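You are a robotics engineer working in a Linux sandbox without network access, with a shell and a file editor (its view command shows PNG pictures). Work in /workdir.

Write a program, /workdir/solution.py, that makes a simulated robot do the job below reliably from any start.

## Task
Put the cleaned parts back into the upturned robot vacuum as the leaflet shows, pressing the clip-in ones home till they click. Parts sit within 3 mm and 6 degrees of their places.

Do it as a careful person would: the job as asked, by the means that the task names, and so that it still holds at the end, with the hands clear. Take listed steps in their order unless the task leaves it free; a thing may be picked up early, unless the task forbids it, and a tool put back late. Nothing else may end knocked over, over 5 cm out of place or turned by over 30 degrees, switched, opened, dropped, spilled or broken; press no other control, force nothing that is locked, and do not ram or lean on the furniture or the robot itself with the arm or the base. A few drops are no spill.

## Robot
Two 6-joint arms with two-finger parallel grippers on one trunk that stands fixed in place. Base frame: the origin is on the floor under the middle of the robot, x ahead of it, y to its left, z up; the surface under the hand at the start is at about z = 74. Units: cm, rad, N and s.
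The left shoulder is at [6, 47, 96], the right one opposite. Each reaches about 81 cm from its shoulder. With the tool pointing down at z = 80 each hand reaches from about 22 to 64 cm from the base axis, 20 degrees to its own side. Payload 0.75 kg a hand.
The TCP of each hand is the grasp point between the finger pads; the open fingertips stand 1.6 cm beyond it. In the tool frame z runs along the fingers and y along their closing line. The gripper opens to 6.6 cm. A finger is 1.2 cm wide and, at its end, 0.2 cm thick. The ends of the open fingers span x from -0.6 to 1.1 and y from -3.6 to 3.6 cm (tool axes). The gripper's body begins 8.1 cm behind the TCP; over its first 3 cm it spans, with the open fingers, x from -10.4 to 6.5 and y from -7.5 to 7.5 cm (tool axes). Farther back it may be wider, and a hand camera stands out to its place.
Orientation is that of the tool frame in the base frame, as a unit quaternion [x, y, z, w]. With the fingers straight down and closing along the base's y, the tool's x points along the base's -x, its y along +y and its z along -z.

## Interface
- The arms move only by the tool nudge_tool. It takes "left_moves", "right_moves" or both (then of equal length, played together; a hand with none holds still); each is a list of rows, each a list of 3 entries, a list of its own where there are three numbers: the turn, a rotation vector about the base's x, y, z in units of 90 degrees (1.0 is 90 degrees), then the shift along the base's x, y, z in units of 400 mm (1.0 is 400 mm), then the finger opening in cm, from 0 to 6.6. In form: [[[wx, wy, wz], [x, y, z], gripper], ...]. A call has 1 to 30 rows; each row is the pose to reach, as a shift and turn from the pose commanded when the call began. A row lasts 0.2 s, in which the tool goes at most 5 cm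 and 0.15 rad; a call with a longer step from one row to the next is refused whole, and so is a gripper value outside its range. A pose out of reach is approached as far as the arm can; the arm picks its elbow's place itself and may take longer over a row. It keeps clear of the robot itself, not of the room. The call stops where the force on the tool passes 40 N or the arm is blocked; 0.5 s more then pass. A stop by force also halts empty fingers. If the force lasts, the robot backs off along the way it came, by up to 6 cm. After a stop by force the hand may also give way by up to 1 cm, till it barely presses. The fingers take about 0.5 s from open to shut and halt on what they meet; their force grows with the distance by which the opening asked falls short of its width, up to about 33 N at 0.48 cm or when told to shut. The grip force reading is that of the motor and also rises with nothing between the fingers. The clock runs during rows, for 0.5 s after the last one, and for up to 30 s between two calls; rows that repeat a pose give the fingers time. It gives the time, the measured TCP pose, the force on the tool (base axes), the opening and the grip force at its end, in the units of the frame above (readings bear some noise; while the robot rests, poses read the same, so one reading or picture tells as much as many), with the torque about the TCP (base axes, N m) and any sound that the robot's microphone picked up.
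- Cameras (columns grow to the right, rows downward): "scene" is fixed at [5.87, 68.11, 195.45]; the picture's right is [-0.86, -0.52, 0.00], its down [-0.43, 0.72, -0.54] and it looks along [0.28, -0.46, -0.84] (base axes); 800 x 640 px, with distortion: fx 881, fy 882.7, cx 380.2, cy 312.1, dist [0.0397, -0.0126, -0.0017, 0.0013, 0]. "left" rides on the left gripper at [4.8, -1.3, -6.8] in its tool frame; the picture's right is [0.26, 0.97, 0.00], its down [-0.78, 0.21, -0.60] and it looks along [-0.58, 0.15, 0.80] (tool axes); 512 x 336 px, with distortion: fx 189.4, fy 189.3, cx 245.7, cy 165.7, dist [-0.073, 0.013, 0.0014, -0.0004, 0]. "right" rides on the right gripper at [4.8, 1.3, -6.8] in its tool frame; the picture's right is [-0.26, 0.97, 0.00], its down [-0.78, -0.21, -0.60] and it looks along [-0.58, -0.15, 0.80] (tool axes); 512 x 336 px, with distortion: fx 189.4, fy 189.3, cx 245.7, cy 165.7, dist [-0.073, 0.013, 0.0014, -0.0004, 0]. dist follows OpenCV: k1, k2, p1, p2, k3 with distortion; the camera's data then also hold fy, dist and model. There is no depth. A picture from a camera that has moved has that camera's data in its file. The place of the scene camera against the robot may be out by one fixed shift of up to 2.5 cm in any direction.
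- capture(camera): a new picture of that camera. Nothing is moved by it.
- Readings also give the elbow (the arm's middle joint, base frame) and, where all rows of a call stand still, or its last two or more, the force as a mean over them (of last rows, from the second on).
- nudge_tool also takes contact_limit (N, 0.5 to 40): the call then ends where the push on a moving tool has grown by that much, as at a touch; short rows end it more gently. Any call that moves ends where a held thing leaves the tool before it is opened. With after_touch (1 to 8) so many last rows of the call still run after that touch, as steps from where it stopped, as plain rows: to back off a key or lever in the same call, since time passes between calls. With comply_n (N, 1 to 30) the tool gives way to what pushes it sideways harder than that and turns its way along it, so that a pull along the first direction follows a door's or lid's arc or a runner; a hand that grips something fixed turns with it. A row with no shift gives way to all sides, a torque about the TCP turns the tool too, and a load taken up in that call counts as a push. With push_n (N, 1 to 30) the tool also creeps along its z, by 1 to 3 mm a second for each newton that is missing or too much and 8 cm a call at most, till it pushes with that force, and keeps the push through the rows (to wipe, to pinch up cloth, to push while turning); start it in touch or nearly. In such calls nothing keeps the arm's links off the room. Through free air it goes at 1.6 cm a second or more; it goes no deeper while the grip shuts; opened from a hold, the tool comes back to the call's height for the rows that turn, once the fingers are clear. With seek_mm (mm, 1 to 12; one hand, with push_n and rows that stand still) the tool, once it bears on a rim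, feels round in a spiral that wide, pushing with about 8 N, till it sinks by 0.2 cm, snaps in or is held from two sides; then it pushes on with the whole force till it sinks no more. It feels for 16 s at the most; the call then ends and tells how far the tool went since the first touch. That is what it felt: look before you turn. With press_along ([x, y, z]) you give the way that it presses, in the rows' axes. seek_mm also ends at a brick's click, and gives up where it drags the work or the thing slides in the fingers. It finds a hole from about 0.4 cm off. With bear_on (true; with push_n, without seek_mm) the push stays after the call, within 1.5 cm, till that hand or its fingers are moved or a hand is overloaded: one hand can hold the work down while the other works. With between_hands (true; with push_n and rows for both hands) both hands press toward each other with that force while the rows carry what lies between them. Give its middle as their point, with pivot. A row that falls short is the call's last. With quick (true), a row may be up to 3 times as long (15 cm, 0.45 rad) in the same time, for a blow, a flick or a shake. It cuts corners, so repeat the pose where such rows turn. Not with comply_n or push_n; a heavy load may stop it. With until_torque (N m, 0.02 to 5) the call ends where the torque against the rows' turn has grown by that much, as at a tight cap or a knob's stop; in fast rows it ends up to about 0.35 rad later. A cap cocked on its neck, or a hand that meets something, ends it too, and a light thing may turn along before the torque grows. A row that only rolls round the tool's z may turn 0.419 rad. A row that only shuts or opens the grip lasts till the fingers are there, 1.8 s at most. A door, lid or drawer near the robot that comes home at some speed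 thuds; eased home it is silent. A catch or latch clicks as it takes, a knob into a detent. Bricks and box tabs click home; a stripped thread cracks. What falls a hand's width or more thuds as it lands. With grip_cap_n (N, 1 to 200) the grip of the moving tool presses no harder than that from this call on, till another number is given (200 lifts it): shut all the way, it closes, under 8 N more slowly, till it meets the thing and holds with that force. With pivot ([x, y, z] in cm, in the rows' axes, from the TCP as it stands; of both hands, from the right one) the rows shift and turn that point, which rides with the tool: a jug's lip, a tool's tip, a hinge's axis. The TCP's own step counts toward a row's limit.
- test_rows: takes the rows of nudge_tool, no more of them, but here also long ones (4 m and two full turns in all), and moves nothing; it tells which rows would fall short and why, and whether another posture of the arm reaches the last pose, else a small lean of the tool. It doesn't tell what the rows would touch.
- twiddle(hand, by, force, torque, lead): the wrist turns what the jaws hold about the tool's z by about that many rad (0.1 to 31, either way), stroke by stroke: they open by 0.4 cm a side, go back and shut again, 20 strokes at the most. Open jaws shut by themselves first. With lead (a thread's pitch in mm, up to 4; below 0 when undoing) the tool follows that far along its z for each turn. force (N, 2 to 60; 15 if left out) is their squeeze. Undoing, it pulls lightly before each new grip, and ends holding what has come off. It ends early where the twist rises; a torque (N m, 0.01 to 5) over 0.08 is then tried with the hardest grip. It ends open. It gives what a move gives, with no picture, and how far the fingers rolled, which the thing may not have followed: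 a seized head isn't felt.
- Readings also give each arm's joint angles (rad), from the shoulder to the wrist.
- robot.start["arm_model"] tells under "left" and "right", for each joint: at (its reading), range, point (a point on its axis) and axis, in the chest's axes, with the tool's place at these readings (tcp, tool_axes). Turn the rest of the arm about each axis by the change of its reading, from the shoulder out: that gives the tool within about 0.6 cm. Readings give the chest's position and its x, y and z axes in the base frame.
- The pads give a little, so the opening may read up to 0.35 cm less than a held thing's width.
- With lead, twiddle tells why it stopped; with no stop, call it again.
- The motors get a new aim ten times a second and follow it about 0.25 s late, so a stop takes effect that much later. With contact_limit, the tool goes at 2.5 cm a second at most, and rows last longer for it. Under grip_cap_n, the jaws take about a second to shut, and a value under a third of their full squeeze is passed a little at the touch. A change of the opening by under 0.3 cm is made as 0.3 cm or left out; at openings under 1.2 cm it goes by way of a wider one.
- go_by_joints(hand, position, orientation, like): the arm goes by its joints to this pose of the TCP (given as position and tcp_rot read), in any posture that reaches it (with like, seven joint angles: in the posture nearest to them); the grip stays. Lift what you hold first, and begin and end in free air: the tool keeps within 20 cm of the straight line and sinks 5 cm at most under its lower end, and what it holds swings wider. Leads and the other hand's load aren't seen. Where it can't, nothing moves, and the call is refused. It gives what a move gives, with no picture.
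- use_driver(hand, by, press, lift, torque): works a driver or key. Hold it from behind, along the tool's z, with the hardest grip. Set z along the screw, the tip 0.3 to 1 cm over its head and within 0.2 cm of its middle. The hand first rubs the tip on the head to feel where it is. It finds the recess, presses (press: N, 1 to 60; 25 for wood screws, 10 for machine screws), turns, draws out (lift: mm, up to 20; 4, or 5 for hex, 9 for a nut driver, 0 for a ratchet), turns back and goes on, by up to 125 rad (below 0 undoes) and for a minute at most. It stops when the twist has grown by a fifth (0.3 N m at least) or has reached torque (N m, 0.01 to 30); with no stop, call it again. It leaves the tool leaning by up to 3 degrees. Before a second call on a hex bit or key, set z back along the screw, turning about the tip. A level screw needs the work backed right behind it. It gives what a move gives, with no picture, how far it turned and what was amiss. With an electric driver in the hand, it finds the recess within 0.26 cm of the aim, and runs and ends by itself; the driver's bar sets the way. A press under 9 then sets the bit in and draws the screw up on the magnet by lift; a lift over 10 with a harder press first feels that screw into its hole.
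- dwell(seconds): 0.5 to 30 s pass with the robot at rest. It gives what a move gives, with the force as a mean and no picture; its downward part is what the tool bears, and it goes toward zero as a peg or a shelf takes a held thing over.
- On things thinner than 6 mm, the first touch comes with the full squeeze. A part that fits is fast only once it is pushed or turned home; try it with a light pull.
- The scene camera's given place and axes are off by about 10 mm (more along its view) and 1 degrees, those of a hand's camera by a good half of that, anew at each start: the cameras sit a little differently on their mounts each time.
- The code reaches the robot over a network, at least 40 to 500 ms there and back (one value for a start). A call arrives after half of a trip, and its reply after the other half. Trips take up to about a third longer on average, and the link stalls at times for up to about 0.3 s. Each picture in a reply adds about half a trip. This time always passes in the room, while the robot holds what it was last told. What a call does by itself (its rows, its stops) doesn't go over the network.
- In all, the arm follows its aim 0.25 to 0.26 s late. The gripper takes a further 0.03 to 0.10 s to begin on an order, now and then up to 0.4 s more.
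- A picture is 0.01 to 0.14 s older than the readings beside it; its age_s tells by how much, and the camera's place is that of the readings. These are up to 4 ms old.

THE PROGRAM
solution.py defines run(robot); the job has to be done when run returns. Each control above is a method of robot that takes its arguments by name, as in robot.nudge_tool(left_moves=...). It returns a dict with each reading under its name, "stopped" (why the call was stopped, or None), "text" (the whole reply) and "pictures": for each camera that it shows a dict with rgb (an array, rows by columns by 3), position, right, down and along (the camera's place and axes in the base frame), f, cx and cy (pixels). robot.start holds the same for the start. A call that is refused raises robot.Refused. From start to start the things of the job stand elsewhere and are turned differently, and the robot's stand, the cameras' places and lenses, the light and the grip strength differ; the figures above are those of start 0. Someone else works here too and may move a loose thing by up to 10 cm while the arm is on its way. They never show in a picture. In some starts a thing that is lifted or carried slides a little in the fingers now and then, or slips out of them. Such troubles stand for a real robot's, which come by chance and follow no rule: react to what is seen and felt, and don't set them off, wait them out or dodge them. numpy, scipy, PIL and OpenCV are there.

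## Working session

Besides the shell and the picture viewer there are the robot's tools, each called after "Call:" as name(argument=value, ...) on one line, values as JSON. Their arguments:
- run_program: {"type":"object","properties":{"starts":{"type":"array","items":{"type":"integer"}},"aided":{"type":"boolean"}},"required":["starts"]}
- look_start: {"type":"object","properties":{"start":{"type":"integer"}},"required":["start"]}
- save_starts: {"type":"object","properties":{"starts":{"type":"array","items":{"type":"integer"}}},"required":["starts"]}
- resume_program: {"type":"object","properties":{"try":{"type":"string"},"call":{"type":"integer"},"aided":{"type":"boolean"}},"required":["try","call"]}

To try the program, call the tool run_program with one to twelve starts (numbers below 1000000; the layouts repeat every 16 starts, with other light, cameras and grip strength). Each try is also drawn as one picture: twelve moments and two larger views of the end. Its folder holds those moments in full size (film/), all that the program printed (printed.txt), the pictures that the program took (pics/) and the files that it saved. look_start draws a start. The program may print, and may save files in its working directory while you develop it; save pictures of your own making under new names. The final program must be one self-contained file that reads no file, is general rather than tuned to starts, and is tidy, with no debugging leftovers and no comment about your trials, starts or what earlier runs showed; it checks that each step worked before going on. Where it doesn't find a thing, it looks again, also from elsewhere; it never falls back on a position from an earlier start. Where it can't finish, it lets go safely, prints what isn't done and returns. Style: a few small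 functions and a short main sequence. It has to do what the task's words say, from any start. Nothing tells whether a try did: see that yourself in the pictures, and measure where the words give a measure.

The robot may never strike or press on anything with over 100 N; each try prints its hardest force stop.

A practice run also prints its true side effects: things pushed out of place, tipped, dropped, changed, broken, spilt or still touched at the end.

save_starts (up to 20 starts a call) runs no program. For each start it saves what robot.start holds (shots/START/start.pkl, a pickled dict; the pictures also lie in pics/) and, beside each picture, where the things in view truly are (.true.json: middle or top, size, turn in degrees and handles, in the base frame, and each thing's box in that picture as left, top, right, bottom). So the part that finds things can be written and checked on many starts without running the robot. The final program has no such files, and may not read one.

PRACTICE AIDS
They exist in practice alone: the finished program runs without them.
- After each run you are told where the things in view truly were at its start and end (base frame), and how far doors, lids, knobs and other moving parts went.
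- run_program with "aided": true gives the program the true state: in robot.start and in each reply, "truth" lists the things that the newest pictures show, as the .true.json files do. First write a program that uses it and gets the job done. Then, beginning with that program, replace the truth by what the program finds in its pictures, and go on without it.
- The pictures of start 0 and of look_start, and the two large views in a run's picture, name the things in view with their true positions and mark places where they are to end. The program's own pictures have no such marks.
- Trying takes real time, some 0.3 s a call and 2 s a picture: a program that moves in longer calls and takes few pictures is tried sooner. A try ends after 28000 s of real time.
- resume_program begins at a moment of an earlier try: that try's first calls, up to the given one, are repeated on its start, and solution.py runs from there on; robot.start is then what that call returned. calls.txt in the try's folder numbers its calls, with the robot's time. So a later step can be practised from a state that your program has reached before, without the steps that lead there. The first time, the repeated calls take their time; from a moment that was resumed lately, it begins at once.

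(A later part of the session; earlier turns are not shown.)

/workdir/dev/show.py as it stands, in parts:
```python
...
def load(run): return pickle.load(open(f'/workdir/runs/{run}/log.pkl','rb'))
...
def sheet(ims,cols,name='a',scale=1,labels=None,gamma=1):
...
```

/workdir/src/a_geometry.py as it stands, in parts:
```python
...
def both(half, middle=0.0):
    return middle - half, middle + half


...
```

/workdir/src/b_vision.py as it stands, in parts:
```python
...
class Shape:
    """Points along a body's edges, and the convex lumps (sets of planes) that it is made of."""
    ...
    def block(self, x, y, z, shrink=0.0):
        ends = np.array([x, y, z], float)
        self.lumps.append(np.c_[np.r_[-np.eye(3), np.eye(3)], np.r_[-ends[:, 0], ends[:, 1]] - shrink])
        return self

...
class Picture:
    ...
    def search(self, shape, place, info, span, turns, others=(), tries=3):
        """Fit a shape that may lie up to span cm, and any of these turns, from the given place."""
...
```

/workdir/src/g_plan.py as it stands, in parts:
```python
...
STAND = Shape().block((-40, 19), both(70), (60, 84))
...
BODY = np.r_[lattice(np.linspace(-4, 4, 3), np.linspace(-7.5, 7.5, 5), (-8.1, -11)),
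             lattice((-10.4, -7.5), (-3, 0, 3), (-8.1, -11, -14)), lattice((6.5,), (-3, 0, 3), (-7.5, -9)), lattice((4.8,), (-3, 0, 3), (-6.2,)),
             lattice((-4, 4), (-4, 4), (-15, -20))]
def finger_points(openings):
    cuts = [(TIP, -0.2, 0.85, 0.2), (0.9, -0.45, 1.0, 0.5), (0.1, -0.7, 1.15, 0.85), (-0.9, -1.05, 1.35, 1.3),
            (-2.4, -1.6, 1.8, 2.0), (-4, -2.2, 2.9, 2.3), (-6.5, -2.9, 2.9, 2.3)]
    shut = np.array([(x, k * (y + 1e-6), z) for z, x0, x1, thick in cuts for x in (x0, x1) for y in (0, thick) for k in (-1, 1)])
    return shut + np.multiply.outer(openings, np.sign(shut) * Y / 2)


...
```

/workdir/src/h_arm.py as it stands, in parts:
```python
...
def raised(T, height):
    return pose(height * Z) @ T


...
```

```bash
cd /workdir; cat src/g_plan.py src/h_arm.py dev/hooks.py dev/exp1.py dev/build.sh dev/lib.py
```

```text
# ---------------------------------------------------------------- choosing grasps and routes

LIMITS = np.array([(-2.2, -1.6, 0.55, -1.7, 0.3, -2.9), (2.2, 1.18, 2.8, 1.7, 2.1, 2.9)])
EASY = np.array([(-1.8, -1.0, 1.0, -0.8, 0.7, -2.4), (1.8, 0.85, 2.4, 0.8, 1.8, 2.4)])
STAND = Shape().block((-40, 19), both(70), (60, 84))
HULL = Shape().drum(pose(), 16.2, (-DECK_HEIGHT, 0.05), 0, ANY)
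LEAFLET = Shape().hull([(x, y, z) for x in (-21, 21) for y, z in ((-9.7, 0), (9.7, 0), (9.7, 26.5))])
BODY = np.r_[lattice(np.linspace(-4, 4, 3), np.linspace(-7.5, 7.5, 5), (-8.1, -11)),
             lattice((-10.4, -7.5), (-3, 0, 3), (-8.1, -11, -14)), lattice((6.5,), (-3, 0, 3), (-7.5, -9)), lattice((4.8,), (-3, 0, 3), (-6.2,)),
             lattice((-4, 4), (-4, 4), (-15, -20))]


def finger_points(openings):
    cuts = [(TIP, -0.2, 0.85, 0.2), (0.9, -0.45, 1.0, 0.5), (0.1, -0.7, 1.15, 0.85), (-0.9, -1.05, 1.35, 1.3),
            (-2.4, -1.6, 1.8, 2.0), (-4, -2.2, 2.9, 2.3), (-6.5, -2.9, 2.9, 2.3)]
    shut = np.array([(x, k * (y + 1e-6), z) for z, x0, x1, thick in cuts for x in (x0, x1) for y in (0, thick) for k in (-1, 1)])
    return shut + np.multiply.outer(openings, np.sign(shut) * Y / 2)


def strain(side, T):
    """How awkward tool poses are for an arm and its camera; infinite where it can't take them."""
    q = inverse(side, T)
    over = np.maximum((q - EASY[1]) / (LIMITS[1] - EASY[1]), (q - EASY[0]) / (LIMITS[0] - EASY[0])).clip(0)
    tilt = np.degrees(np.arccos(np.clip(-T[..., 2, 2], -1, 1)))
    sight = np.degrees(np.arcsin(np.clip(T[..., 2, :3] @ unit(np.array([4.5, 0, -8.4])), -1, 1)))
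    cost = 3 * (over ** 2).sum(-1) + (tilt / 40) ** 2 + (np.maximum(50 - sight, 0) / 30) ** 2
    lowest = T[..., 2, 3] + (T[..., 2, :3] @ BODY.T).min(-1)
    return np.where((over.max(-1) < 1) & (tilt < 58) & (lowest > TABLE + 0.5), cost, np.inf)


def clearance(points, obstacles):
    """For each set of points, the least room to the table, the robot's stand and the obstacles (shape, place)."""
    room = np.minimum(points[..., 2] - TABLE, STAND.room(points))
    for shape, place in obstacles:
        local = apply(inv(place), points)
        near = np.linalg.norm(local, axis=-1) < shape.extent() + 3
        room[near] = np.minimum(room[near], shape.room(local[near]))
    return room.min(-1)


def crowding(tools, openings, obstacles):
    """A cost for the hand at these poses and on its way down to them; infinite where it would hit something."""
    fingers, body = ((points @ np.swapaxes(tools[:, :3, :3], 1, 2) + tools[:, None, :3, 3]) for points in (finger_points(openings), BODY))
    near = clearance(np.concatenate([fingers, fingers + 1.5 * Z, fingers + 3 * Z], 1), obstacles)
    far = clearance(body, obstacles)
    return np.where((near < 0.03) | (far < 0.5), np.inf, 4 * (0.3 - near).clip(0) + 0.5 * (2 - far).clip(0))


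def reach_costs(kind, places):
    """For each place of the part (rows), the cost of holding it there with each arm and grasp (columns)."""
    tools = np.array(places)[:, None] @ np.array([grasp.tool for grasp in kind.grasps])
    above = tools + (pose(5 * Z) - pose())
    return np.hstack([strain(side, tools) + np.where(np.isfinite(strain(side, above)), 0, np.inf) for side in SHOULDER])


def plan_route(kind, start, goals, spots, obstacles, shunned=()):
    """The cheapest way to one of the goals, if need be with stops at spots: a list of (side, grasp, place to put it)."""
    holds = [(side, grasp) for side in SHOULDER for grasp in kind.grasps]
    places = [start, *goals, *spots]
    cost = reach_costs(kind, places) + [grasp.cost / 2 for _, grasp in holds]
    cost[0] += [3 * sum(side == s and apart(grasp.tool, g.tool)[1] < 20 for s, g in shunned) for side, grasp in holds]
    checked = set()
    for _ in range(150):
        route = cheapest_route(cost, len(goals), 3 if spots else 1)
        fresh = {place for leg in route for place in leg[::2]} - checked
        if not fresh:
            return [(*holds[hold], places[to]) for _, hold, to in route]
        for place in fresh:
            usable = np.flatnonzero(np.isfinite(cost[place]))
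            grasps = [holds[hold][1] for hold in usable]
            openings = [grasp.release if 0 < place <= len(goals) else grasp.opening for grasp in grasps]
            cost[place, usable] += crowding(places[place] @ np.array([grasp.tool for grasp in grasps]), openings, obstacles)
        checked |= fresh
    return []


def cheapest_route(cost, goals, legs):
    """Legs (from, hold, to) from place 0 to one of the next so many places."""
    left, choices, route, at = np.r_[np.inf, np.zeros(goals), np.full(len(cost) - goals - 1, np.inf)], [], [], 0
    for _ in range(legs):
        onward = cost + left[:, None]
        total = cost + onward.min(0) + 5
        choices.append((total.min(1) < left, total.argmin(1), onward.argmin(0)))
        left = np.minimum(left, total.min(1))
    for better, hold, to in choices[::-1]:
        if better[at]:
            route.append((at, hold[at], to[hold[at]]))
            at = route[-1][2]
    return route


# ---------------------------------------------------------------- moving an arm

FRICTION = np.radians([0.33, 0.65, 0.62, 0.27, 0.16, 0.26])   # how far a joint trails its command
JITTER = np.radians([0.05, 0.12, 0.16, 0.1, 0.06, 0.1])       # how far off a joint's step comes out
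CRUISE = 87.5                                                 # what a hand carries travels above this height


def quaternion_pose(at, q):
    sine = np.linalg.norm(q[:3])
    return twist(np.r_[at, unit(np.array(q[:3])) * 2 * np.arctan2(sine, q[3])])


def raised(T, height):
    return pose(height * Z) @ T


class Arm:
    """One arm with its camera. Its tool pose is the true one: the readings with the joints' zero errors added."""

    def __init__(self, robot, side):
        self.robot, self.side, self.opening, self.heard = robot, side, WIDE, ""
        self.zero, self.mount, self.slack = np.zeros(6), nominal_mount(side), np.zeros(6)
        self.whites = [table_white(robot.start["pictures"][side]["rgb"])]
        self.read(robot.start)
        self.aim = self.q.copy()

    @property
    def tool(self):
        return forward(self.side, self.q + self.zero)

    def read(self, reply):
        self.q = inverse(self.side, quaternion_pose(reply[self.side + "_position"], reply[self.side + "_tcp_rot"]))
        self.width, self.force = reply[self.side + "_gripper_width"], np.array(reply[self.side + "_ft_force"])

    def rows(self, path):
        begin = forward(self.side, self.aim)
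        return [[list(untwist(T @ inv(begin))[3:] / (np.pi / 2)), list((T - begin)[:3, 3] / 40), float(self.opening)]
                for T in forward(self.side, np.array(path))]

    def send(self, path, **options):
        """Command these joint angles, one set a row. Tells whether all rows were run."""
        for first in range(0, len(path), 20):
            part, before = path[first:first + 20], self.q
            reply = self.robot.nudge_tool(**{self.side + "_moves": self.rows(part)}, **options)
            self.read(reply)
            self.reply, self.heard = reply, self.heard + reply["text"]
            if reply["stopped"] or any("out of reach" in key for key in reply) or "push_n" in options:
                self.aim, self.slack = self.q.copy(), np.zeros(6)
                return False
            way = np.sign(part[-1] - (part[-3] if len(part) > 2 else self.aim))
            self.slack = np.clip(self.slack + (part[-1] - self.aim) - (self.q - before), -FRICTION, FRICTION)
            self.slack = np.where(np.abs(self.q - before) > np.radians(0.12), np.where(way, way, np.sign(self.q - before)) * FRICTION, self.slack)
            self.aim = part[-1]
        return True

    def follow(self, stops, pace=3.0, **options):
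        """Go through these true joint angles, taking up each joint's friction where it starts or turns back."""
        here, lead, path = self.q + self.zero, self.aim - self.q - self.zero - self.slack, [self.aim]
        slack = self.slack
        for stop in stops:
            slack = np.where(np.abs(stop - here) > np.radians(0.02), np.sign(stop - here) * FRICTION, slack)
            begin, end, here = path[-1], stop + lead + slack, stop
            poses = forward(self.side, np.linspace(begin, end, 9))
            far, turn = np.max([apart(a, b) for a, b in zip(poses, poses[1:])], axis=0) * 8
            path += list(np.linspace(begin, end, 1 + int(np.ceil(max(far / pace, turn / (2.4 * pace), 1e-6))))[1:])
        return self.send(path[1:] + path[-1:], **options)

    def slide(self, goal, pace=2.0, **options):
        """Go to a pose nearby in a straight line."""
        begin = self.tool
        n = 1 + int(apart(begin, goal)[0] / pace)
        return self.follow([inverse(self.side, begin @ twist(untwist(inv(begin) @ goal) * k / n)) for k in range(1, n + 1)], pace, **options)

    def travel(self, goal, load=np.zeros((0, 3))):
        """Go up, over and down to a pose. load holds points of what the hand carries, in the tool's frame."""
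        points = np.r_[finger_points(self.opening), BODY, load]

        def lifted(T):
            return raised(T, max(0, CRUISE - apply(T, points)[:, 2].min()))

        def upward(T):
            return [raised(T, h) for h in np.linspace(0, (lifted(T) - T)[2, 3], 5)]

        begin = self.tool
        if apart(begin, goal)[0] < 4 and apart(begin, goal)[1] < 12:
            return self.slide(goal)
        ends = inverse(self.side, np.array([lifted(begin), lifted(goal)]))
        over = [lifted(T) for T in forward(self.side, np.linspace(*ends, 2 + int(np.abs(ends[1] - ends[0]).max() / 0.22)))]
        poses = upward(begin)[1:] + over[1:-1] + upward(goal)[::-1]
        poses = [T for T, last in zip(poses, [begin] + poses) if apart(T, last)[0] + apart(T, last)[1] > 0.01]
        if not self.follow(inverse(self.side, np.array(poses))):
            raise Trouble(f"the {self.side} arm was stopped on its way")

    def settle(self, goal, point=TIP * Z, side=0.04, height=0.12, tilt=0.7, turn=0.5, tries=7):
        """Bring a point of the tool's frame to its place, by the joints that can do it most exactly."""
        weight = 1 / np.r_[side, side, height, np.radians([tilt, tilt, turn])]
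        for attempt in range(tries + 1):
            tool = self.tool
            error = weight * np.r_[apply(goal, point) - apply(tool, point), untwist(goal @ inv(tool))[3:]]
            J = jacobian(self.side, self.q + self.zero)
            J[:3] += np.cross(J[3:].T, tool[:3, :3] @ point).T
            J, choices = J * weight[:, None], []
            for used in np.ndindex(*[2] * 6):
                step = np.linalg.lstsq(J * used, error, rcond=None)[0] * used
                choices.append((((error - J @ step) ** 2).sum() + ((J * JITTER * used) ** 2).sum(), step))
            step = min(choices, key=lambda choice: choice[0])[1]
            if np.abs(error).max() < 1 or attempt == tries or not step.any():
                return np.abs(error).max()
            self.follow([self.q + self.zero + step])

    def grip(self, opening, rows=4, **options):
        self.opening = opening
        self.send([self.aim] * rows, **options)

    def look(self):
        data = self.robot.capture(camera=self.side)["pictures"][self.side]
        self.whites.append(table_white(data["rgb"]))
        picture = Picture(data, np.percentile(self.whites[:25], 65, axis=0), self.tool @ self.mount)
        picture.blocks = [(finger_lumps(self.width), self.tool, 0.1)]
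        return picture

    def facing(self, target, distance, roll=0, pitch=0, turn=0):
        """The tool pose that shows the target above the fingers, leaning against the arm's own plane."""
        way = np.asarray(target) - SHOULDER[self.side]
        T = spin(Z, np.degrees(np.arctan2(way[1], way[0]))) @ spin(X, roll) @ spin(Y, -pitch) @ DOWN @ spin(Z, turn)
        return pose(target - apply(T @ self.mount, distance * unit(np.array([0, -0.4, 1])))) @ T

    def park(self):
        self.opening = WIDE
        self.travel(pose((33, -48 * MIRROR[self.side], 99)) @ DOWN)


# ======== dev hooks
import pickle, time
np.set_printoptions(precision=2, suppress=True, linewidth=200)
LOG = []
NCALL = [0]
def note(*a):
    print('[%d]' % NCALL[0], *a)
class Spy:
    def __init__(s, robot): s._r = robot
    def __getattr__(s, k):
        v = getattr(s._r, k)
        if k in ('start', 'Refused') or not callable(v): return v
        def call(**kw):
            r = v(**kw); NCALL[0] += 1
            keep = {a: b for a, b in r.items() if a not in ('pictures',)}
            if k == 'capture':
                d = dict(list(r['pictures'].values())[0]); d['png'] = cv2.imencode('.png', np.asarray(d.pop('rgb')))[1].tobytes(); keep['pic'] = d
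            LOG.append(dict(n=NCALL[0], call=k, args=kw, r=keep)); return r
        return call
_look = Arm.look
def look(self):
    p = _look(self); LOG[-1].update(side=self.side, place=p.place.copy(), tool=self.tool, w=self.width, white=np.percentile(self.whites[:25], 65, axis=0)); p.n = NCALL[0]; return p
Arm.look = look
_send = Arm.send
def send(self, path, **o):
    ok = _send(self, path, **o); LOG[-1].update(side=self.side, aim=path[-1], q=self.q.copy(), tool=self.tool); return ok
Arm.send = send
def save(): pickle.dump(LOG, open('log.pkl', 'wb'))
def run(robot):
    robot=Spy(robot); arms=[Arm(robot,s) for s in('left','right')]; L,R=arms
    try:
        deck=calibrate(arms); note('deck',deck[:3,3],heading(deck),[np.degrees(a.zero) for a in arms])
        rng=np.random.default_rng(0)
        # stand probing
        P=[]
        R.travel(pose((30,-35,90))@DOWN)
        while len(P)<160:
            T=pose((rng.uniform(19,28),rng.uniform(-45,-20),76.3))@spin(Z,rng.uniform(-180,180))@spin(Y,rng.uniform(-45,45))@DOWN
            if not np.isfinite(strain('right',T)): continue
            q=inverse('right',T); top=inverse('right',raised(T,12)); path=list(np.linspace(R.aim,top,8))[1:]+[inverse('right',raised(T,h)) for h in np.arange(11,-0.1,-1)]
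            if max(apart(forward('right',R.aim),A)[1] for A in forward('right',np.array(path)))>170: continue
            r=robot.test_rows(right_moves=R.rows(path)); P.append((T,r['text']))
        pickle.dump(P,open('stand.pkl','wb')); note(P[0][1]); R.park()
        # servo
        for k in range(6):
            a=L if k<3 else R
            if k==3: L.park()
            while True:
                T=pose(apply(deck,[rng.uniform(-9,9),rng.uniform(-9,9),4]))@spin(Z,rng.choice([0,90,-90,180]))@spin(Y,rng.uniform(-40,40))@DOWN
                if strain(a.side,T)<5: break
            a.travel(raised(T,3)); out=[]
            for h in (3,0.5,0.0):
                if h<3: a.slide(raised(T,h),1.0)
                e0=(a.tool-raised(T,h))[:3,3]; n=NCALL[0]; e=a.settle(raised(T,h)); out.append('%s n%d e%.1f'%(e0,NCALL[0]-n,e))
            note(a.side,*out)
        # press on the deck
        for at,pitch in(((6,-6,0),10),((9,4.5+0,0),40)):
            tip=apply(deck,at); way=tip-SHOULDER['right']; T=pose(tip)@spin(Z,np.degrees(np.arctan2(way[1],way[0])))@spin(Y,-pitch)@DOWN@pose((-0.33,0,-TIP)); T=raised(T,0.49*np.sin(np.radians(pitch)))
            R.opening=0; R.travel(raised(T,1.5)); R.settle(raised(T,1.0),side=0.1)
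            for h in (0.5,0,-0.5,-1,-2,-3,-4):
                a0=R.aim.copy(); R.send([inverse('right',raised(forward('right',R.aim),-0.5 if h>-1.5 else -1))]*3)
                note('h',h,'tip',(R.tool-T)[:3,3],'rot',np.degrees(untwist(R.tool@inv(T))[3:]),'F',R.force,'lag',np.degrees(R.aim-R.q),R.reply['stopped'])
            R.send([inverse('right',raised(forward('right',R.aim),h)) for h in(1.5,3,4.5,5.5,5.5)]); R.settle(raised(T,0.3),side=0.1)
            R.send([R.aim]*10,push_n=28,press_along=[0,0,-1]); note('push',(R.tool-T)[:3,3],R.force,R.reply['text'][-400:])
            R.send([R.aim]*3); note('after',(R.tool-T)[:3,3],R.force)
            R.slide(raised(T,5)); note('up',(R.tool-T)[:3,3],R.force)
        # drag the vacuum by the battery bay
        tip=apply(deck,(2.5,-8,-1.5)); way=tip-SHOULDER['right']; T=pose(tip)@spin(Z,np.degrees(np.arctan2(way[1],way[0])))@DOWN@pose((-0.33,0,-TIP))
        R.travel(raised(T,4)); R.settle(raised(T,3),side=0.1); R.slide(T)
        for k in range(7):
            R.send([inverse('right',pose(-unit(way*[1,1,0]))@forward('right',R.aim))]*3); note('drag',(R.tool-T)[:3,3],R.force,R.reply['stopped'])
            if R.reply['stopped']: break
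        R.aim=R.aim; R.send([inverse('right',pose(unit(way*[1,1,0])*(k+1-np.linalg.norm((R.tool-T)[:2,3]))*f)@forward('right',R.aim)) for f in(.25,.5,.75,1)]) if not R.reply['stopped'] else 0
        R.slide(raised(R.tool,6)); R.park()
        # leaflet close-ups
        c=deck[:3,3]+[30,30,0]
        for dy,z in((-14,79),(-4,79),(6,79),(-14,87),(-4,87),(6,87),(15,87),(-14,94),(-4,94),(6,94)):
            tgt=np.array([c[0]-9.7+(z-74)*0.73,c[1]+dy,z]); ch=[T for T in(pose(tgt-apply(spin(Y,-p)@DOWN@L.mount,d*unit(np.array([0,-0.55,1]))))@spin(Y,-p)@DOWN for d in(15,18,22) for p in(25,35,45,15)) if np.isfinite(strain('left',T)) and LEAFLET.room(apply(inv(pose((c[0],c[1],74))@spin(Z,-90)),apply(T,np.r_[BODY,finger_points(6.6)]))).min()>1.5]
            if ch: L.slide(ch[0]) if apart(L.tool,ch[0])[0]<14 else L.travel(ch[0]); L.look()
        L.park()
    finally: save()
#!/bin/bash
# build.sh [dev tail files...]
cd /workdir; cat src/[a-z]_*.py "$@" > solution.py; python3 -c "import ast;ast.parse(open('solution.py').read())" && wc -l solution.py
"""dev: load the source modules into one namespace, plus log helpers"""
import glob,pickle,sys,os,time
for _f in sorted(glob.glob('/workdir/src/[a-y]_*.py')): exec(compile(open(_f).read(),_f,'exec'))
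from show import *
from scipy.spatial.transform import Rotation
np.set_printoptions(precision=3,suppress=True,linewidth=200)
def reading_(r,side): return pose(r[side+'_position'],Rotation.from_quat(r[side+'_tcp_rot']).as_matrix())
def drawfit(p,shape,place,img=None,s=1,others=(),gamma=0.65):
    if img is None: img=cv2.resize((255*np.clip(p.rgb*0.75,0,1)**gamma).astype(np.uint8),None,fx=s,fy=s,interpolation=cv2.INTER_CUBIC)
    T,o=p.seen_from_camera(place,others); f=p.probe(shape,T,o,2)
    if f is None: return img
    w=nearest_edges(f,np.zeros(len(f['px'])),1.0)[1]
    for x,w,sh in zip(f['px'],w,f['share']):
        q=((x+0.5)*s-0.5).round().astype(int); cv2.circle(img,(int(q[0]),int(q[1])),0 if s<2.5 else 1,(0,255,0) if w>0.25*sh else (255,0,0),-1)
    return img
def cropfit(p,shape,place,size=250,others=(),half=None):
    T=inv(p.place)@place; px=p.project(apply(T,shape.rows[:,:3])); px=px[p.inside(px,-30)]
    if len(px)==0: return np.zeros((size,size,3),np.uint8)
    c=(px.min(0)+px.max(0))/2; h=half or np.ptp(px,axis=0).max()*0.6+5; s=size/(2*h)
    M=np.array([[s,0,size/2-s*c[0]],[0,s,size/2-s*c[1]]]); img=cv2.warpAffine((255*np.clip(p.rgb*0.75,0,1)**0.65).astype(np.uint8),M,(size,size),flags=cv2.INTER_CUBIC)
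    T,o=p.seen_from_camera(place,others); f=p.probe(shape,T,o,2)
    if f is None: return img
    w=nearest_edges(f,np.zeros(len(f['px'])),1.0)[1]
    for x,w,sh in zip(f['px'],w,f['share']):
        q=(M@np.r_[x,1]).round().astype(int); cv2.circle(img,(int(q[0]),int(q[1])),1,(0,255,0) if w>0.25*sh else (255,0,0),-1)
    return img
```

```bash
cd /workdir; cat dev/show.py dev/layouts.py dev/feas.py; python3 - <<'E'
import pickle
P=pickle.load(open('runs/007_start1/stand.pkl','rb'))
import collections,re
c=collections.Counter(re.sub(r'[\d.]+','#',t) for _,t in P)
for k,v in c.most_common(): print(v,k[:400])
E
ls runs/007_start1 runs/007_start1/pics | head -70
```

```text
import cv2,numpy as np,pickle
def load(run): return pickle.load(open(f'/workdir/runs/{run}/log.pkl','rb'))
def shots(L): return [l for l in L if l['kind']=='shot']
def pic(l): return list(l['r']['pictures'].values())[0]
def sheet(ims,cols,name='a',scale=1,labels=None,gamma=1):
    out=[]
    for k,i in enumerate(ims):
        i=np.ascontiguousarray(i[:,:,::-1]) if i.ndim==3 else cv2.cvtColor(i,cv2.COLOR_GRAY2BGR)
        if gamma!=1: i=(255*(i/255.)**gamma).astype(np.uint8)
        if scale!=1: i=cv2.resize(i,None,fx=scale,fy=scale,interpolation=cv2.INTER_CUBIC if scale>1 else cv2.INTER_AREA)
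        cv2.putText(i,str(labels[k] if labels is not None else k),(4,16),0,0.55,(0,255,255),1,cv2.LINE_AA); out.append(i)
    h=max(i.shape[0] for i in out); w=max(i.shape[1] for i in out)
    out=[cv2.copyMakeBorder(i,0,h-i.shape[0],0,w-i.shape[1],0) for i in out]
    while len(out)%cols: out.append(out[0]*0)
    cv2.imwrite(f'/workdir/pics/{name}.png',np.vstack([np.hstack(out[i:i+cols]) for i in range(0,len(out),cols)]))
from lib import *
import json
def truth(s):
    out={}
    for f in sorted(glob.glob(f'/workdir/shots/{s}/pics/*.true.json'))[::-1]:
        for t in json.load(open(f))['things']: out.setdefault((t['name'],*t['centre']),t)
    T=list(out.values())
    if not any(t['name']=='leaflet' for t in T): T.append(dict(name='leaflet',centre=[T[0]['centre'][0]+30,T[0]['centre'][1]+29,87.3],yaw=-999,size=[42,19.3,26.5],tilt=0))
    return T
if __name__=='__main__':
  for s in range(16):
    T=truth(s); v=T[0]; l=[t for t in T if t['name']=='leaflet'][0]
    near=max((t['centre'][0]+max(t['size'][:2])/2*abs(np.cos(np.radians(t['yaw']+(90 if 'wheel' in t['name'] else 0)))) for t in T if t['centre'][1]>v['centre'][1]+5 and t is not l))
    print(s,len(T),v['centre'],v['yaw'],'leaflet',l['centre'][:2],l['yaw'],np.subtract(l['centre'],v['centre'])[:2],'farthest part x %.1f, gap to foot %.1f'%(near,l['centre'][0]-9.65-near))
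from layouts import *
KN={'battery pack':BATTERY,'battery cover':COVER,'roller guard':GUARD,'dust cassette':CASSETTE,'foam filter':FOAM,'pleated filter':PLEATED,'cassette lid':LID,'side brush':BRUSH,'swivel caster':CASTER,'drive wheel unit':WHEEL}
def world(s):
    T=truth(s); v=T[0]; deck=pose(v['centre'][:2]+[81.])@spin(Z,v['yaw']); parts=[]; n=0
    for t in T:
        if t['name']=='leaflet': leaf=pose(t['centre'][:2]+[74.])@spin(Z,-90)
        elif t['name']!='robot vacuum':
            k=KN.get(t['name'])
            if k is None: k=(GREEN_ROLLER,RED_ROLLER)[n]; n+=1
            parts.append((k,pose(t['centre'][:2]+[74.])@spin(Z,t['yaw'])@(ON_SIDE if t['tilt']>45 else pose())))
    return deck,leaf,parts
def tilt(T): 
    return int(round(np.degrees(np.arccos(-T[2,2]))*(1 if T[2,0]>0 else -1)))
def why(kind,start,goals,obs):
    o=''
    for nm,pl in(('pick',[start]),('goal',goals)):
        best=(-9,-9)
        for P in pl:
            c=reach_costs(kind,[P])[0]; G=[(kind.grasps*2)[i] for i in np.flatnonzero(np.isfinite(c))]
            if not G: continue
            tools=P@np.array([g.tool for g in G]); fingers, body = ((points @ np.swapaxes(tools[:, :3, :3], 1, 2) + tools[:, None, :3, 3]) for points in (finger_points([g.opening if nm=='pick' else g.release for g in G]), BODY))
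            n,f=clearance(fingers,obs),clearance(body,obs); i=np.minimum(n-0.03,f-0.5).argmax()
            if min(n[i]-0.03,f[i]-0.5)>min(best[0]-0.03,best[1]-0.5): best=(n[i],f[i])
        o+='%s %.1f %.1f '%(nm,*best)
    return o
if __name__=='__main__':
  shift=float(sys.argv[1])
  for s in map(int,sys.argv[2:]) if sys.argv[2:] else range(16):
    deck,leaf,parts=world(s); done=[]; out=[]; t0=time.time()
    if shift and deck[0,3]>44: deck=pose(unit(np.array([6-deck[0,3]-9,-47-deck[1,3],0]))*shift)@deck
    cand=lattice(steps(18,4)+deck[0,3],steps(44,4)+deck[1,3],[74])
    for kind,at in STEPS:
        i=[j for j,p in enumerate(parts) if p[0] is kind][0]; _,start=parts.pop(i)
        obs=[(HULL,deck),(LEAFLET,leaf)]+[(k.shape,T) for k,T in parts+done]
        goals=[deck@pose(at)@spin(Z,a) for a in kind.turns]
        lift={BATTERY:1.95,GREEN_ROLLER:1.4,RED_ROLLER:1.4,COVER:0.5,CASSETTE:1.2,FOAM:3.3,PLEATED:2.0,CASTER:0.45,LID:0.2}.get(kind,0)
        goals=[pose(lift*Z)@g for g in goals]
        r=plan_route(kind,start,goals,[],obs)
        if not r:
            free=[c for c in cand if min(sh.room(apply(inv(T),c[None]+0.5*Z)).min() for sh,T in obs)>max(kind.size)/2+1.5]
            spots=[pose(c)@spin(Z,a)@rest for c in free[::2] for a in range(0,360,30) for rest in kind.rests]
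            if kind in(WHEEL,BRUSH): spots+=[deck@pose((k*8.3,-6.4,0))@spin(Z,a) for k in(-1,1) for a in((90,270) if kind is WHEEL else (0,180))]
            r=plan_route(kind,start,goals,spots,obs)
        if not r: out.append('%s:FAIL(%s)'%(kind.name.split()[0][:4]+kind.name.split()[1][:1],'pick' if not np.isfinite(reach_costs(kind,[start])).any() else 'goal' if not np.isfinite(reach_costs(kind,goals)).any() else 'hit-'+why(kind,start,goals,obs)))
        else:
            txt=[];cur=start
            for side,g,to in r: txt.append('%s%d/%d'%(side[0].upper(),tilt(cur@g.tool),tilt(to@g.tool))); cur=to
            if len(r)>1 or max(abs(int(x)) for t in txt for x in t[1:].split('/'))>=30: out.append(kind.name.split()[0][:4]+kind.name.split()[1][:1]+':'+'>'.join(txt))
        done.append((kind,deck@pose(at)))
    print(s,deck[:2,3].round(0),' '.join(out),'%.0fs'%(time.time()-t0),flush=True)
95 every row is in reach
15 right hand would fall short: row #, #, #, #, #, #, #, # (row #: the arm would meet the robot's body; short by # cm and # rad; no clear posture reaches the last pose from here)
7 right hand would fall short: row #, #, #, #, #, #, #, #, # (row #: the arm would meet the robot's body; short by # cm and # rad; no clear posture reaches the last pose from here)
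4 right hand would fall short: row # (row #: the arm would meet the robot's body; short by # cm and # rad; no clear posture reaches the last pose from here; it does with the tool turned by [-#, #, -#] rad about the base axes)
4 right hand would fall short: row #, #, #, #, #, #, # (row #: the arm would meet the robot's body; short by # cm and # rad; no clear posture reaches the last pose from here)
3 right hand would fall short: row #, #, #, # (row #: the arm would meet the robot's body; short by # cm and # rad; no clear posture reaches the last pose from here; it does with the tool turned by [-#, #, -#] rad about the base axes)
3 right hand would fall short: row #, # (row #: the arm would meet the robot's body; short by # cm and # rad; no clear posture reaches the last pose from here; it does with the tool turned by [-#, #, -#] rad about the base axes)
3 right hand would fall short: row #, #, # (row #: the arm would meet the robot's body; short by # cm and # rad; no clear posture reaches the last pose from here; it does with the tool turned by [#, #, #] rad about the base axes)
3 right hand would fall short: row #, #, #, #, # (row #: the arm would meet the robot's body; short by # cm and # rad; no clear posture reaches the last pose from here; it does with the tool turned by [#, #, #] rad about the base axes)
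2 right hand would fall short: row #, #, # (row #: the arm would meet the robot's body; short by # cm and # rad; no clear posture reaches the last pose from here; it does with the tool turned by [-#, #, -#] rad about the base axes)
2 right hand would fall short: row #, #, #, #, # (row #: the arm would meet the robot's body; short by # cm and # rad; no clear posture reaches the last pose from here; it does with the tool turned by [-#, #, -#] rad about the base axes)
2 right hand would fall short: row #, #, #, #, #, #, #, #, #, #, # (row #: the arm would meet the robot's body; short by # cm and # rad; no clear posture reaches the last pose from here)
2 right hand would fall short: row #, #, # (row #: the arm would meet the robot's body; short by # cm and # rad; no clear posture reaches the last pose from here; it does with the tool turned by [-#, #, #] rad about the base axes)
1 right hand would fall short: row #, #, #, #, #, #, #, #, #, #, #, # (row #: the arm would meet the robot's body; short by # cm and # rad; no clear posture reaches the last pose from here)
1 right hand would fall short: row #, #, #, #, #, # (row #: the arm would meet the robot's body; short by # cm and # rad; no clear posture reaches the last pose from here; it does with the tool turned by [-#, #, -#] rad about the base axes)
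1 right hand would fall short: row #, #, #, # (row #: the arm would meet the robot's body; short by # cm and # rad; no clear posture reaches the last pose from here; it does with the tool turned by [-#, #, #] rad about the base axes)
1 right hand would fall short: row #, #, #, #, # (row #: the arm would meet the robot's body; short by # cm and # rad; no clear posture reaches the last pose from here; it does with the tool turned by [#, #, -#] rad about the base axes)
1 right hand would fall short: row #, #, #, #, #, # (row #: the arm would meet the robot's body; short by # cm and # rad; no clear posture reaches the last pose from here)
1 right hand would fall short: row #, #, #, # (row #: the arm would meet the robot's body; short by # cm and # rad; no clear posture reaches the last pose from here; it does with the tool turned by [#, #, #] rad about the base axes)
1 right hand would fall short: row # (row #: the arm would meet the robot's body; short by # cm and # rad; no clear posture reaches the last pose from here; it does with the tool turned by [-#, -#, #] rad about the base axes)
1 right hand would fall short: row #, #, #, #, #, #, #, # (row #: the arm would meet the robot's body; short by # cm and # rad; no clear posture reaches the last pose from here; it does with the tool turned by [-#, #, #] rad about the base axes)
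1 right hand would fall short: row # (row #: the arm would meet the robot's body; short by # cm and # rad; no clear posture reaches the last pose from here; it does with the tool turned by [#, #, -#] rad about the base axes)
1 right hand would fall short: row # (row #: the arm would meet the robot's body; short by # cm and # rad; no clear posture reaches the last pose from here; it does with the tool turned by [#, #, #] rad about the base axes)
1 right hand would fall short: row #, #, #, #, # (row #: the arm would meet the robot's body; short by # cm and # rad; no clear posture reaches the last pose from here)
1 right hand would fall short: row #, #, #, #, #, #, #, # (row #: the arm would meet the robot's body; short by # cm and # rad; no clear posture reaches the last pose from here; it does with the tool turned by [#, #, -#] rad about the base axes)
1 right hand would fall short: row #, #, #, #, # (row #: the arm would meet the robot's body; short by # cm and # rad; no clear posture reaches the last pose from here; it does with the tool turned by [-#, #, #] rad about the base axes)
1 right hand would fall short: row #, #, #, #, #, # (row #: the arm would meet the robot's body; short by # cm and # rad; no clear posture reaches the last pose from here; it does with the tool turned by [#, #, #] rad about the base axes)
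1 right hand would fall short: row #, #, #, #, #, #, # (row #: the arm would meet the robot's body; short by # cm and # rad; no clear posture reaches the last pose from here; it does with the tool turned by [-#, #, #] rad about the base axes)
runs/007_start1:
calls.txt
film
film.png
log.pkl
pics
printed.txt
solution.py
stand.pkl

runs/007_start1/pics:
000_left.json
000_left.png
000_right.json
000_right.png
000_scene.json
000_scene.png
002_left.json
002_left.png
004_left.json
004_left.png
007_left.json
007_left.png
011_right.json
011_right.png
013_right.json
013_right.png
015_right.json
015_right.png
021_left.json
021_left.png
023_left.json
023_left.png
026_left.json
026_left.png
028_left.json
028_left.png
032_left.json
032_left.png
035_left.json
035_left.png
037_left.json
037_left.png
041_left.json
041_left.png
047_right.json
047_right.png
049_right.json
049_right.png
052_right.json
052_right.png
055_right.json
055_right.png
059_right.json
059_right.png
062_right.json
062_right.png
066_right.json
066_right.png
450_left.json
450_left.png
453_left.json
453_left.png
455_left.json
455_left.png
457_left.json
457_left.png
459_left.json
459_left.png
461_left.json
```

```bash
cd /workdir/dev; cat > st1.py <<'E'
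from lib import *
import re
P=pickle.load(open('../runs/007_start1/stand.pkl','rb'))
D=[]
for T,t in P:
    m=re.search(r'fall short: row ([\d, ]+) \(',t)
    rows=[int(x) for x in m.group(1).split(',')] if m else []
    # rows 8..19 are h=11..0
    for h in range(11,-1,-1):
        row=8+(11-h)
        if rows and row>rows[0]: break
        D.append((raised(T,h), row in rows))
print(len(D),sum(b for _,b in D), [t for _,t in P if 'short' in t][:2])
Ts=np.array([d[0] for d in D]); bad=np.array([d[1] for d in D])
pickle.dump((Ts,bad),open('stand2.pkl','wb'))
# current model
pts=np.r_[BODY,finger_points(6.6)]
w=pts@np.swapaxes(Ts[:,:3,:3],1,2)+Ts[:,None,:3,3]
r=STAND.room(w).min(1)
print('bad room pct',np.percentile(r[bad],[0,10,50,90,100]),'good',np.percentile(r[~bad],[0,1,10,50]))
from scipy.optimize import differential_evolution
def room(x):
    s=Shape().block((-40,x[0]),both(90),(0,x[1])); 
    ws=np.clip(np.abs(w[...,0]-x[0])*0+w[...,0]-x[0],0,None); wz=np.clip(w[...,2]-x[1],0,None)
    return np.minimum(np.hypot(ws,wz),99).min(1)+np.minimum(s.room(w).min(1),0)-x[2]
def loss(x):
    r=room(x); return (np.log1p(np.exp(r[bad]/0.2)).sum()*5+np.log1p(np.exp(-r[~bad]/0.2)).sum())
o=differential_evolution(loss,[(10,25),(70,92),(0,4)],seed=0,maxiter=30); print(o.x,o.fun); r=room(o.x)
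print('bad',np.sort(r[bad]).round(1)); print('good',np.sort(r[~bad])[:40].round(1))
E
python3 st1.py
python3 - <<'E'
import sys; sys.path.insert(0,'/workdir/dev')
from show import *
import glob
f=sorted(glob.glob('/workdir/runs/007_start1/pics/4*_left.png')); print(f)
sheet([cv2.imread(x)[:,:,::-1] for x in f],3,'a',1.2,gamma=0.8)
E
```

```text
1605 65 ["right hand would fall short: row 8, 9, 10, 11, 12, 13, 14, 15, 16, 17, 18, 19 (row 8: the arm would meet the robot's body; short by 1.1 cm and 0.017 rad; no clear posture reaches the last pose from here)", "right hand would fall short: row 11, 12, 13, 14, 15, 16, 17, 18, 19 (row 11: the arm would meet the robot's body; short by 0.4 cm and 0.0 rad; no clear posture reaches the last pose from here)"]
bad room pct [-3.535 -2.616 -1.502 -1.025  1.697] good [-2.535 -1.534 -0.506  1.602]
[16.892 81.762  1.176] 350.23281406665353
bad [-2.5 -2.5 -2.1 -1.9 -1.9 -1.7 -1.6 -1.5 -1.5 -1.4 -1.3 -1.2 -1.2 -1.1 -0.9 -0.9 -0.8 -0.8 -0.8 -0.8 -0.8 -0.8 -0.8 -0.8 -0.7 -0.6 -0.6 -0.6 -0.5 -0.5 -0.5 -0.4 -0.4 -0.4 -0.4 -0.4 -0.4 -0.4 -0.4
 -0.4 -0.4 -0.3 -0.3 -0.3 -0.3 -0.3 -0.3 -0.3 -0.3 -0.2 -0.2 -0.2 -0.1 -0.1 -0.1 -0.1 -0.1  0.   0.   0.1  0.1  0.2  1.6  1.9  2.8]
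good [-1.5 -1.5 -1.1 -1.1 -1.1 -1.  -0.9 -0.8 -0.8 -0.8 -0.7 -0.6 -0.6 -0.6 -0.5 -0.5 -0.5 -0.5 -0.4 -0.4 -0.3 -0.3 -0.2 -0.2 -0.2 -0.2 -0.2 -0.2 -0.2 -0.2 -0.2 -0.1 -0.1 -0.1 -0.1 -0.1 -0.1 -0.1 -0.1
 -0.1]
['/workdir/runs/007_start1/pics/450_left.png', '/workdir/runs/007_start1/pics/453_left.png', '/workdir/runs/007_start1/pics/455_left.png', '/workdir/runs/007_start1/pics/457_left.png', '/workdir/runs/007_start1/pics/459_left.png', '/workdir/runs/007_start1/pics/461_left.png']
```

View /workdir/pics/a.png

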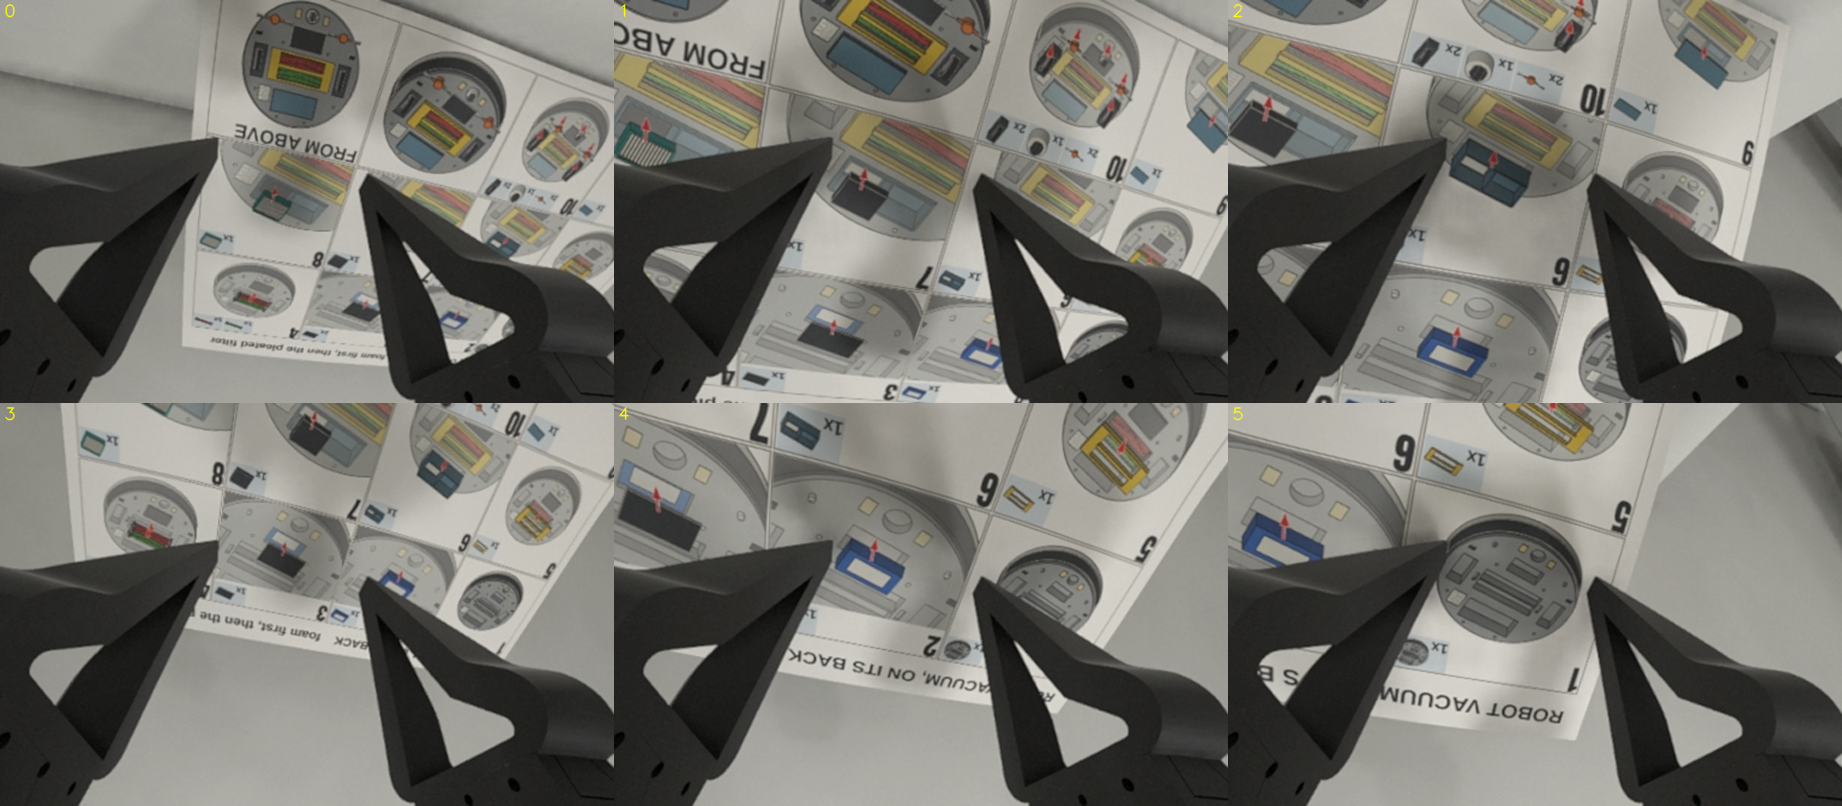

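```bash
cd /workdir; python3 - <<'E'
import sys; sys.path.insert(0,'/workdir/dev')
from show import *
g=lambda n:cv2.imread(f'/workdir/runs/007_start1/pics/{n}_left.png')[:,:,::-1]
a=[g(450)[0:130,180:330],g(455)[70:200,160:310],g(450)[25:155,310:460],g(453)[0:130,300:450]]
sheet([x[::-1,::-1] for x in a],2,'a',4.5,gamma=0.7)
E
cat shots/1/pics/000_scene.true.json | head -c 1500; ls start0/pics; cat runs/007_start1/calls.txt | tail -5
```

```text
{"time_s": 0.0, "things": [{"name": "robot vacuum", "centre": [46.2, -8.4, 77.9], "size": [31.0, 31.0, 7.9], "yaw": -89.0, "tilt": 0, "foot_top_z": [74.0, 81.9], "box": [275, 155, 471, 330]}, {"name": "battery pack", "centre": [41.3, 14.5, 75.0], "size": [7.2, 3.8, 2.0], "yaw": -124.0, "tilt": 0, "foot_top_z": [74.0, 76.0], "box": [290, 345, 344, 387]}, {"name": "brush roller", "centre": [28.1, -36.5, 75.4], "size": [14.0, 2.8, 2.8], "yaw": 105.0, "tilt": 0, "foot_top_z": [74.0, 76.8], "box": [530, 147, 562, 218]}, {"name": "brush roller", "centre": [34.8, -33.7, 75.4], "size": [14.0, 2.8, 2.8], "yaw": -86.0, "tilt": 0, "foot_top_z": [74.0, 76.8], "box": [481, 143, 529, 211]}, {"name": "foam filter", "centre": [35.3, -52.6, 74.6], "size": [5.2, 4.6, 1.3], "yaw": 18.0, "tilt": 0, "foot_top_z": [74.0, 75.3], "box": [531, 101, 564, 128]}, {"name": "pleated filter", "centre": [47.0, -52.6, 74.7], "size": [5.2, 4.6, 1.4], "yaw": -41.0, "tilt": 0, "foot_top_z": [74.0, 75.4], "box": [495, 85, 500, 104]}, {"name": "battery cover", "centre": [32.7, 38.8, 74.5], "size": [8.4, 5.0, 1.0], "yaw": 10.0, "tilt": 0, "foot_top_z": [74.0, 75.0], "box": [226, 510, 302, 572]}, {"name": "drive wheel unit", "centre": [42.0, 25.1, 75.6], "size": [3.2, 7.8, 5.4], "yaw": -141.0, "tilt": 90, "foot_top_z": [74.0, 77.2], "box": [248, 389, 289, 451]}, {"name":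 "drive wheel unit", "centre": [47.6, 38.8, 75.6], "size": [3.2, 7.8, 5.4], "yaw": -31.0, "tilt": 90, "foot_top_z": [74.0, 77.2], "box": [141, 457,000_left.json
000_left.png
000_right.json
000_right.png
000_scene.json
000_scene.png
416 462.3 s nudge_tool
417 462.5 s capture
418 464.6 s nudge_tool
419 464.8 s capture
420 469.7 s nudge_tool
```

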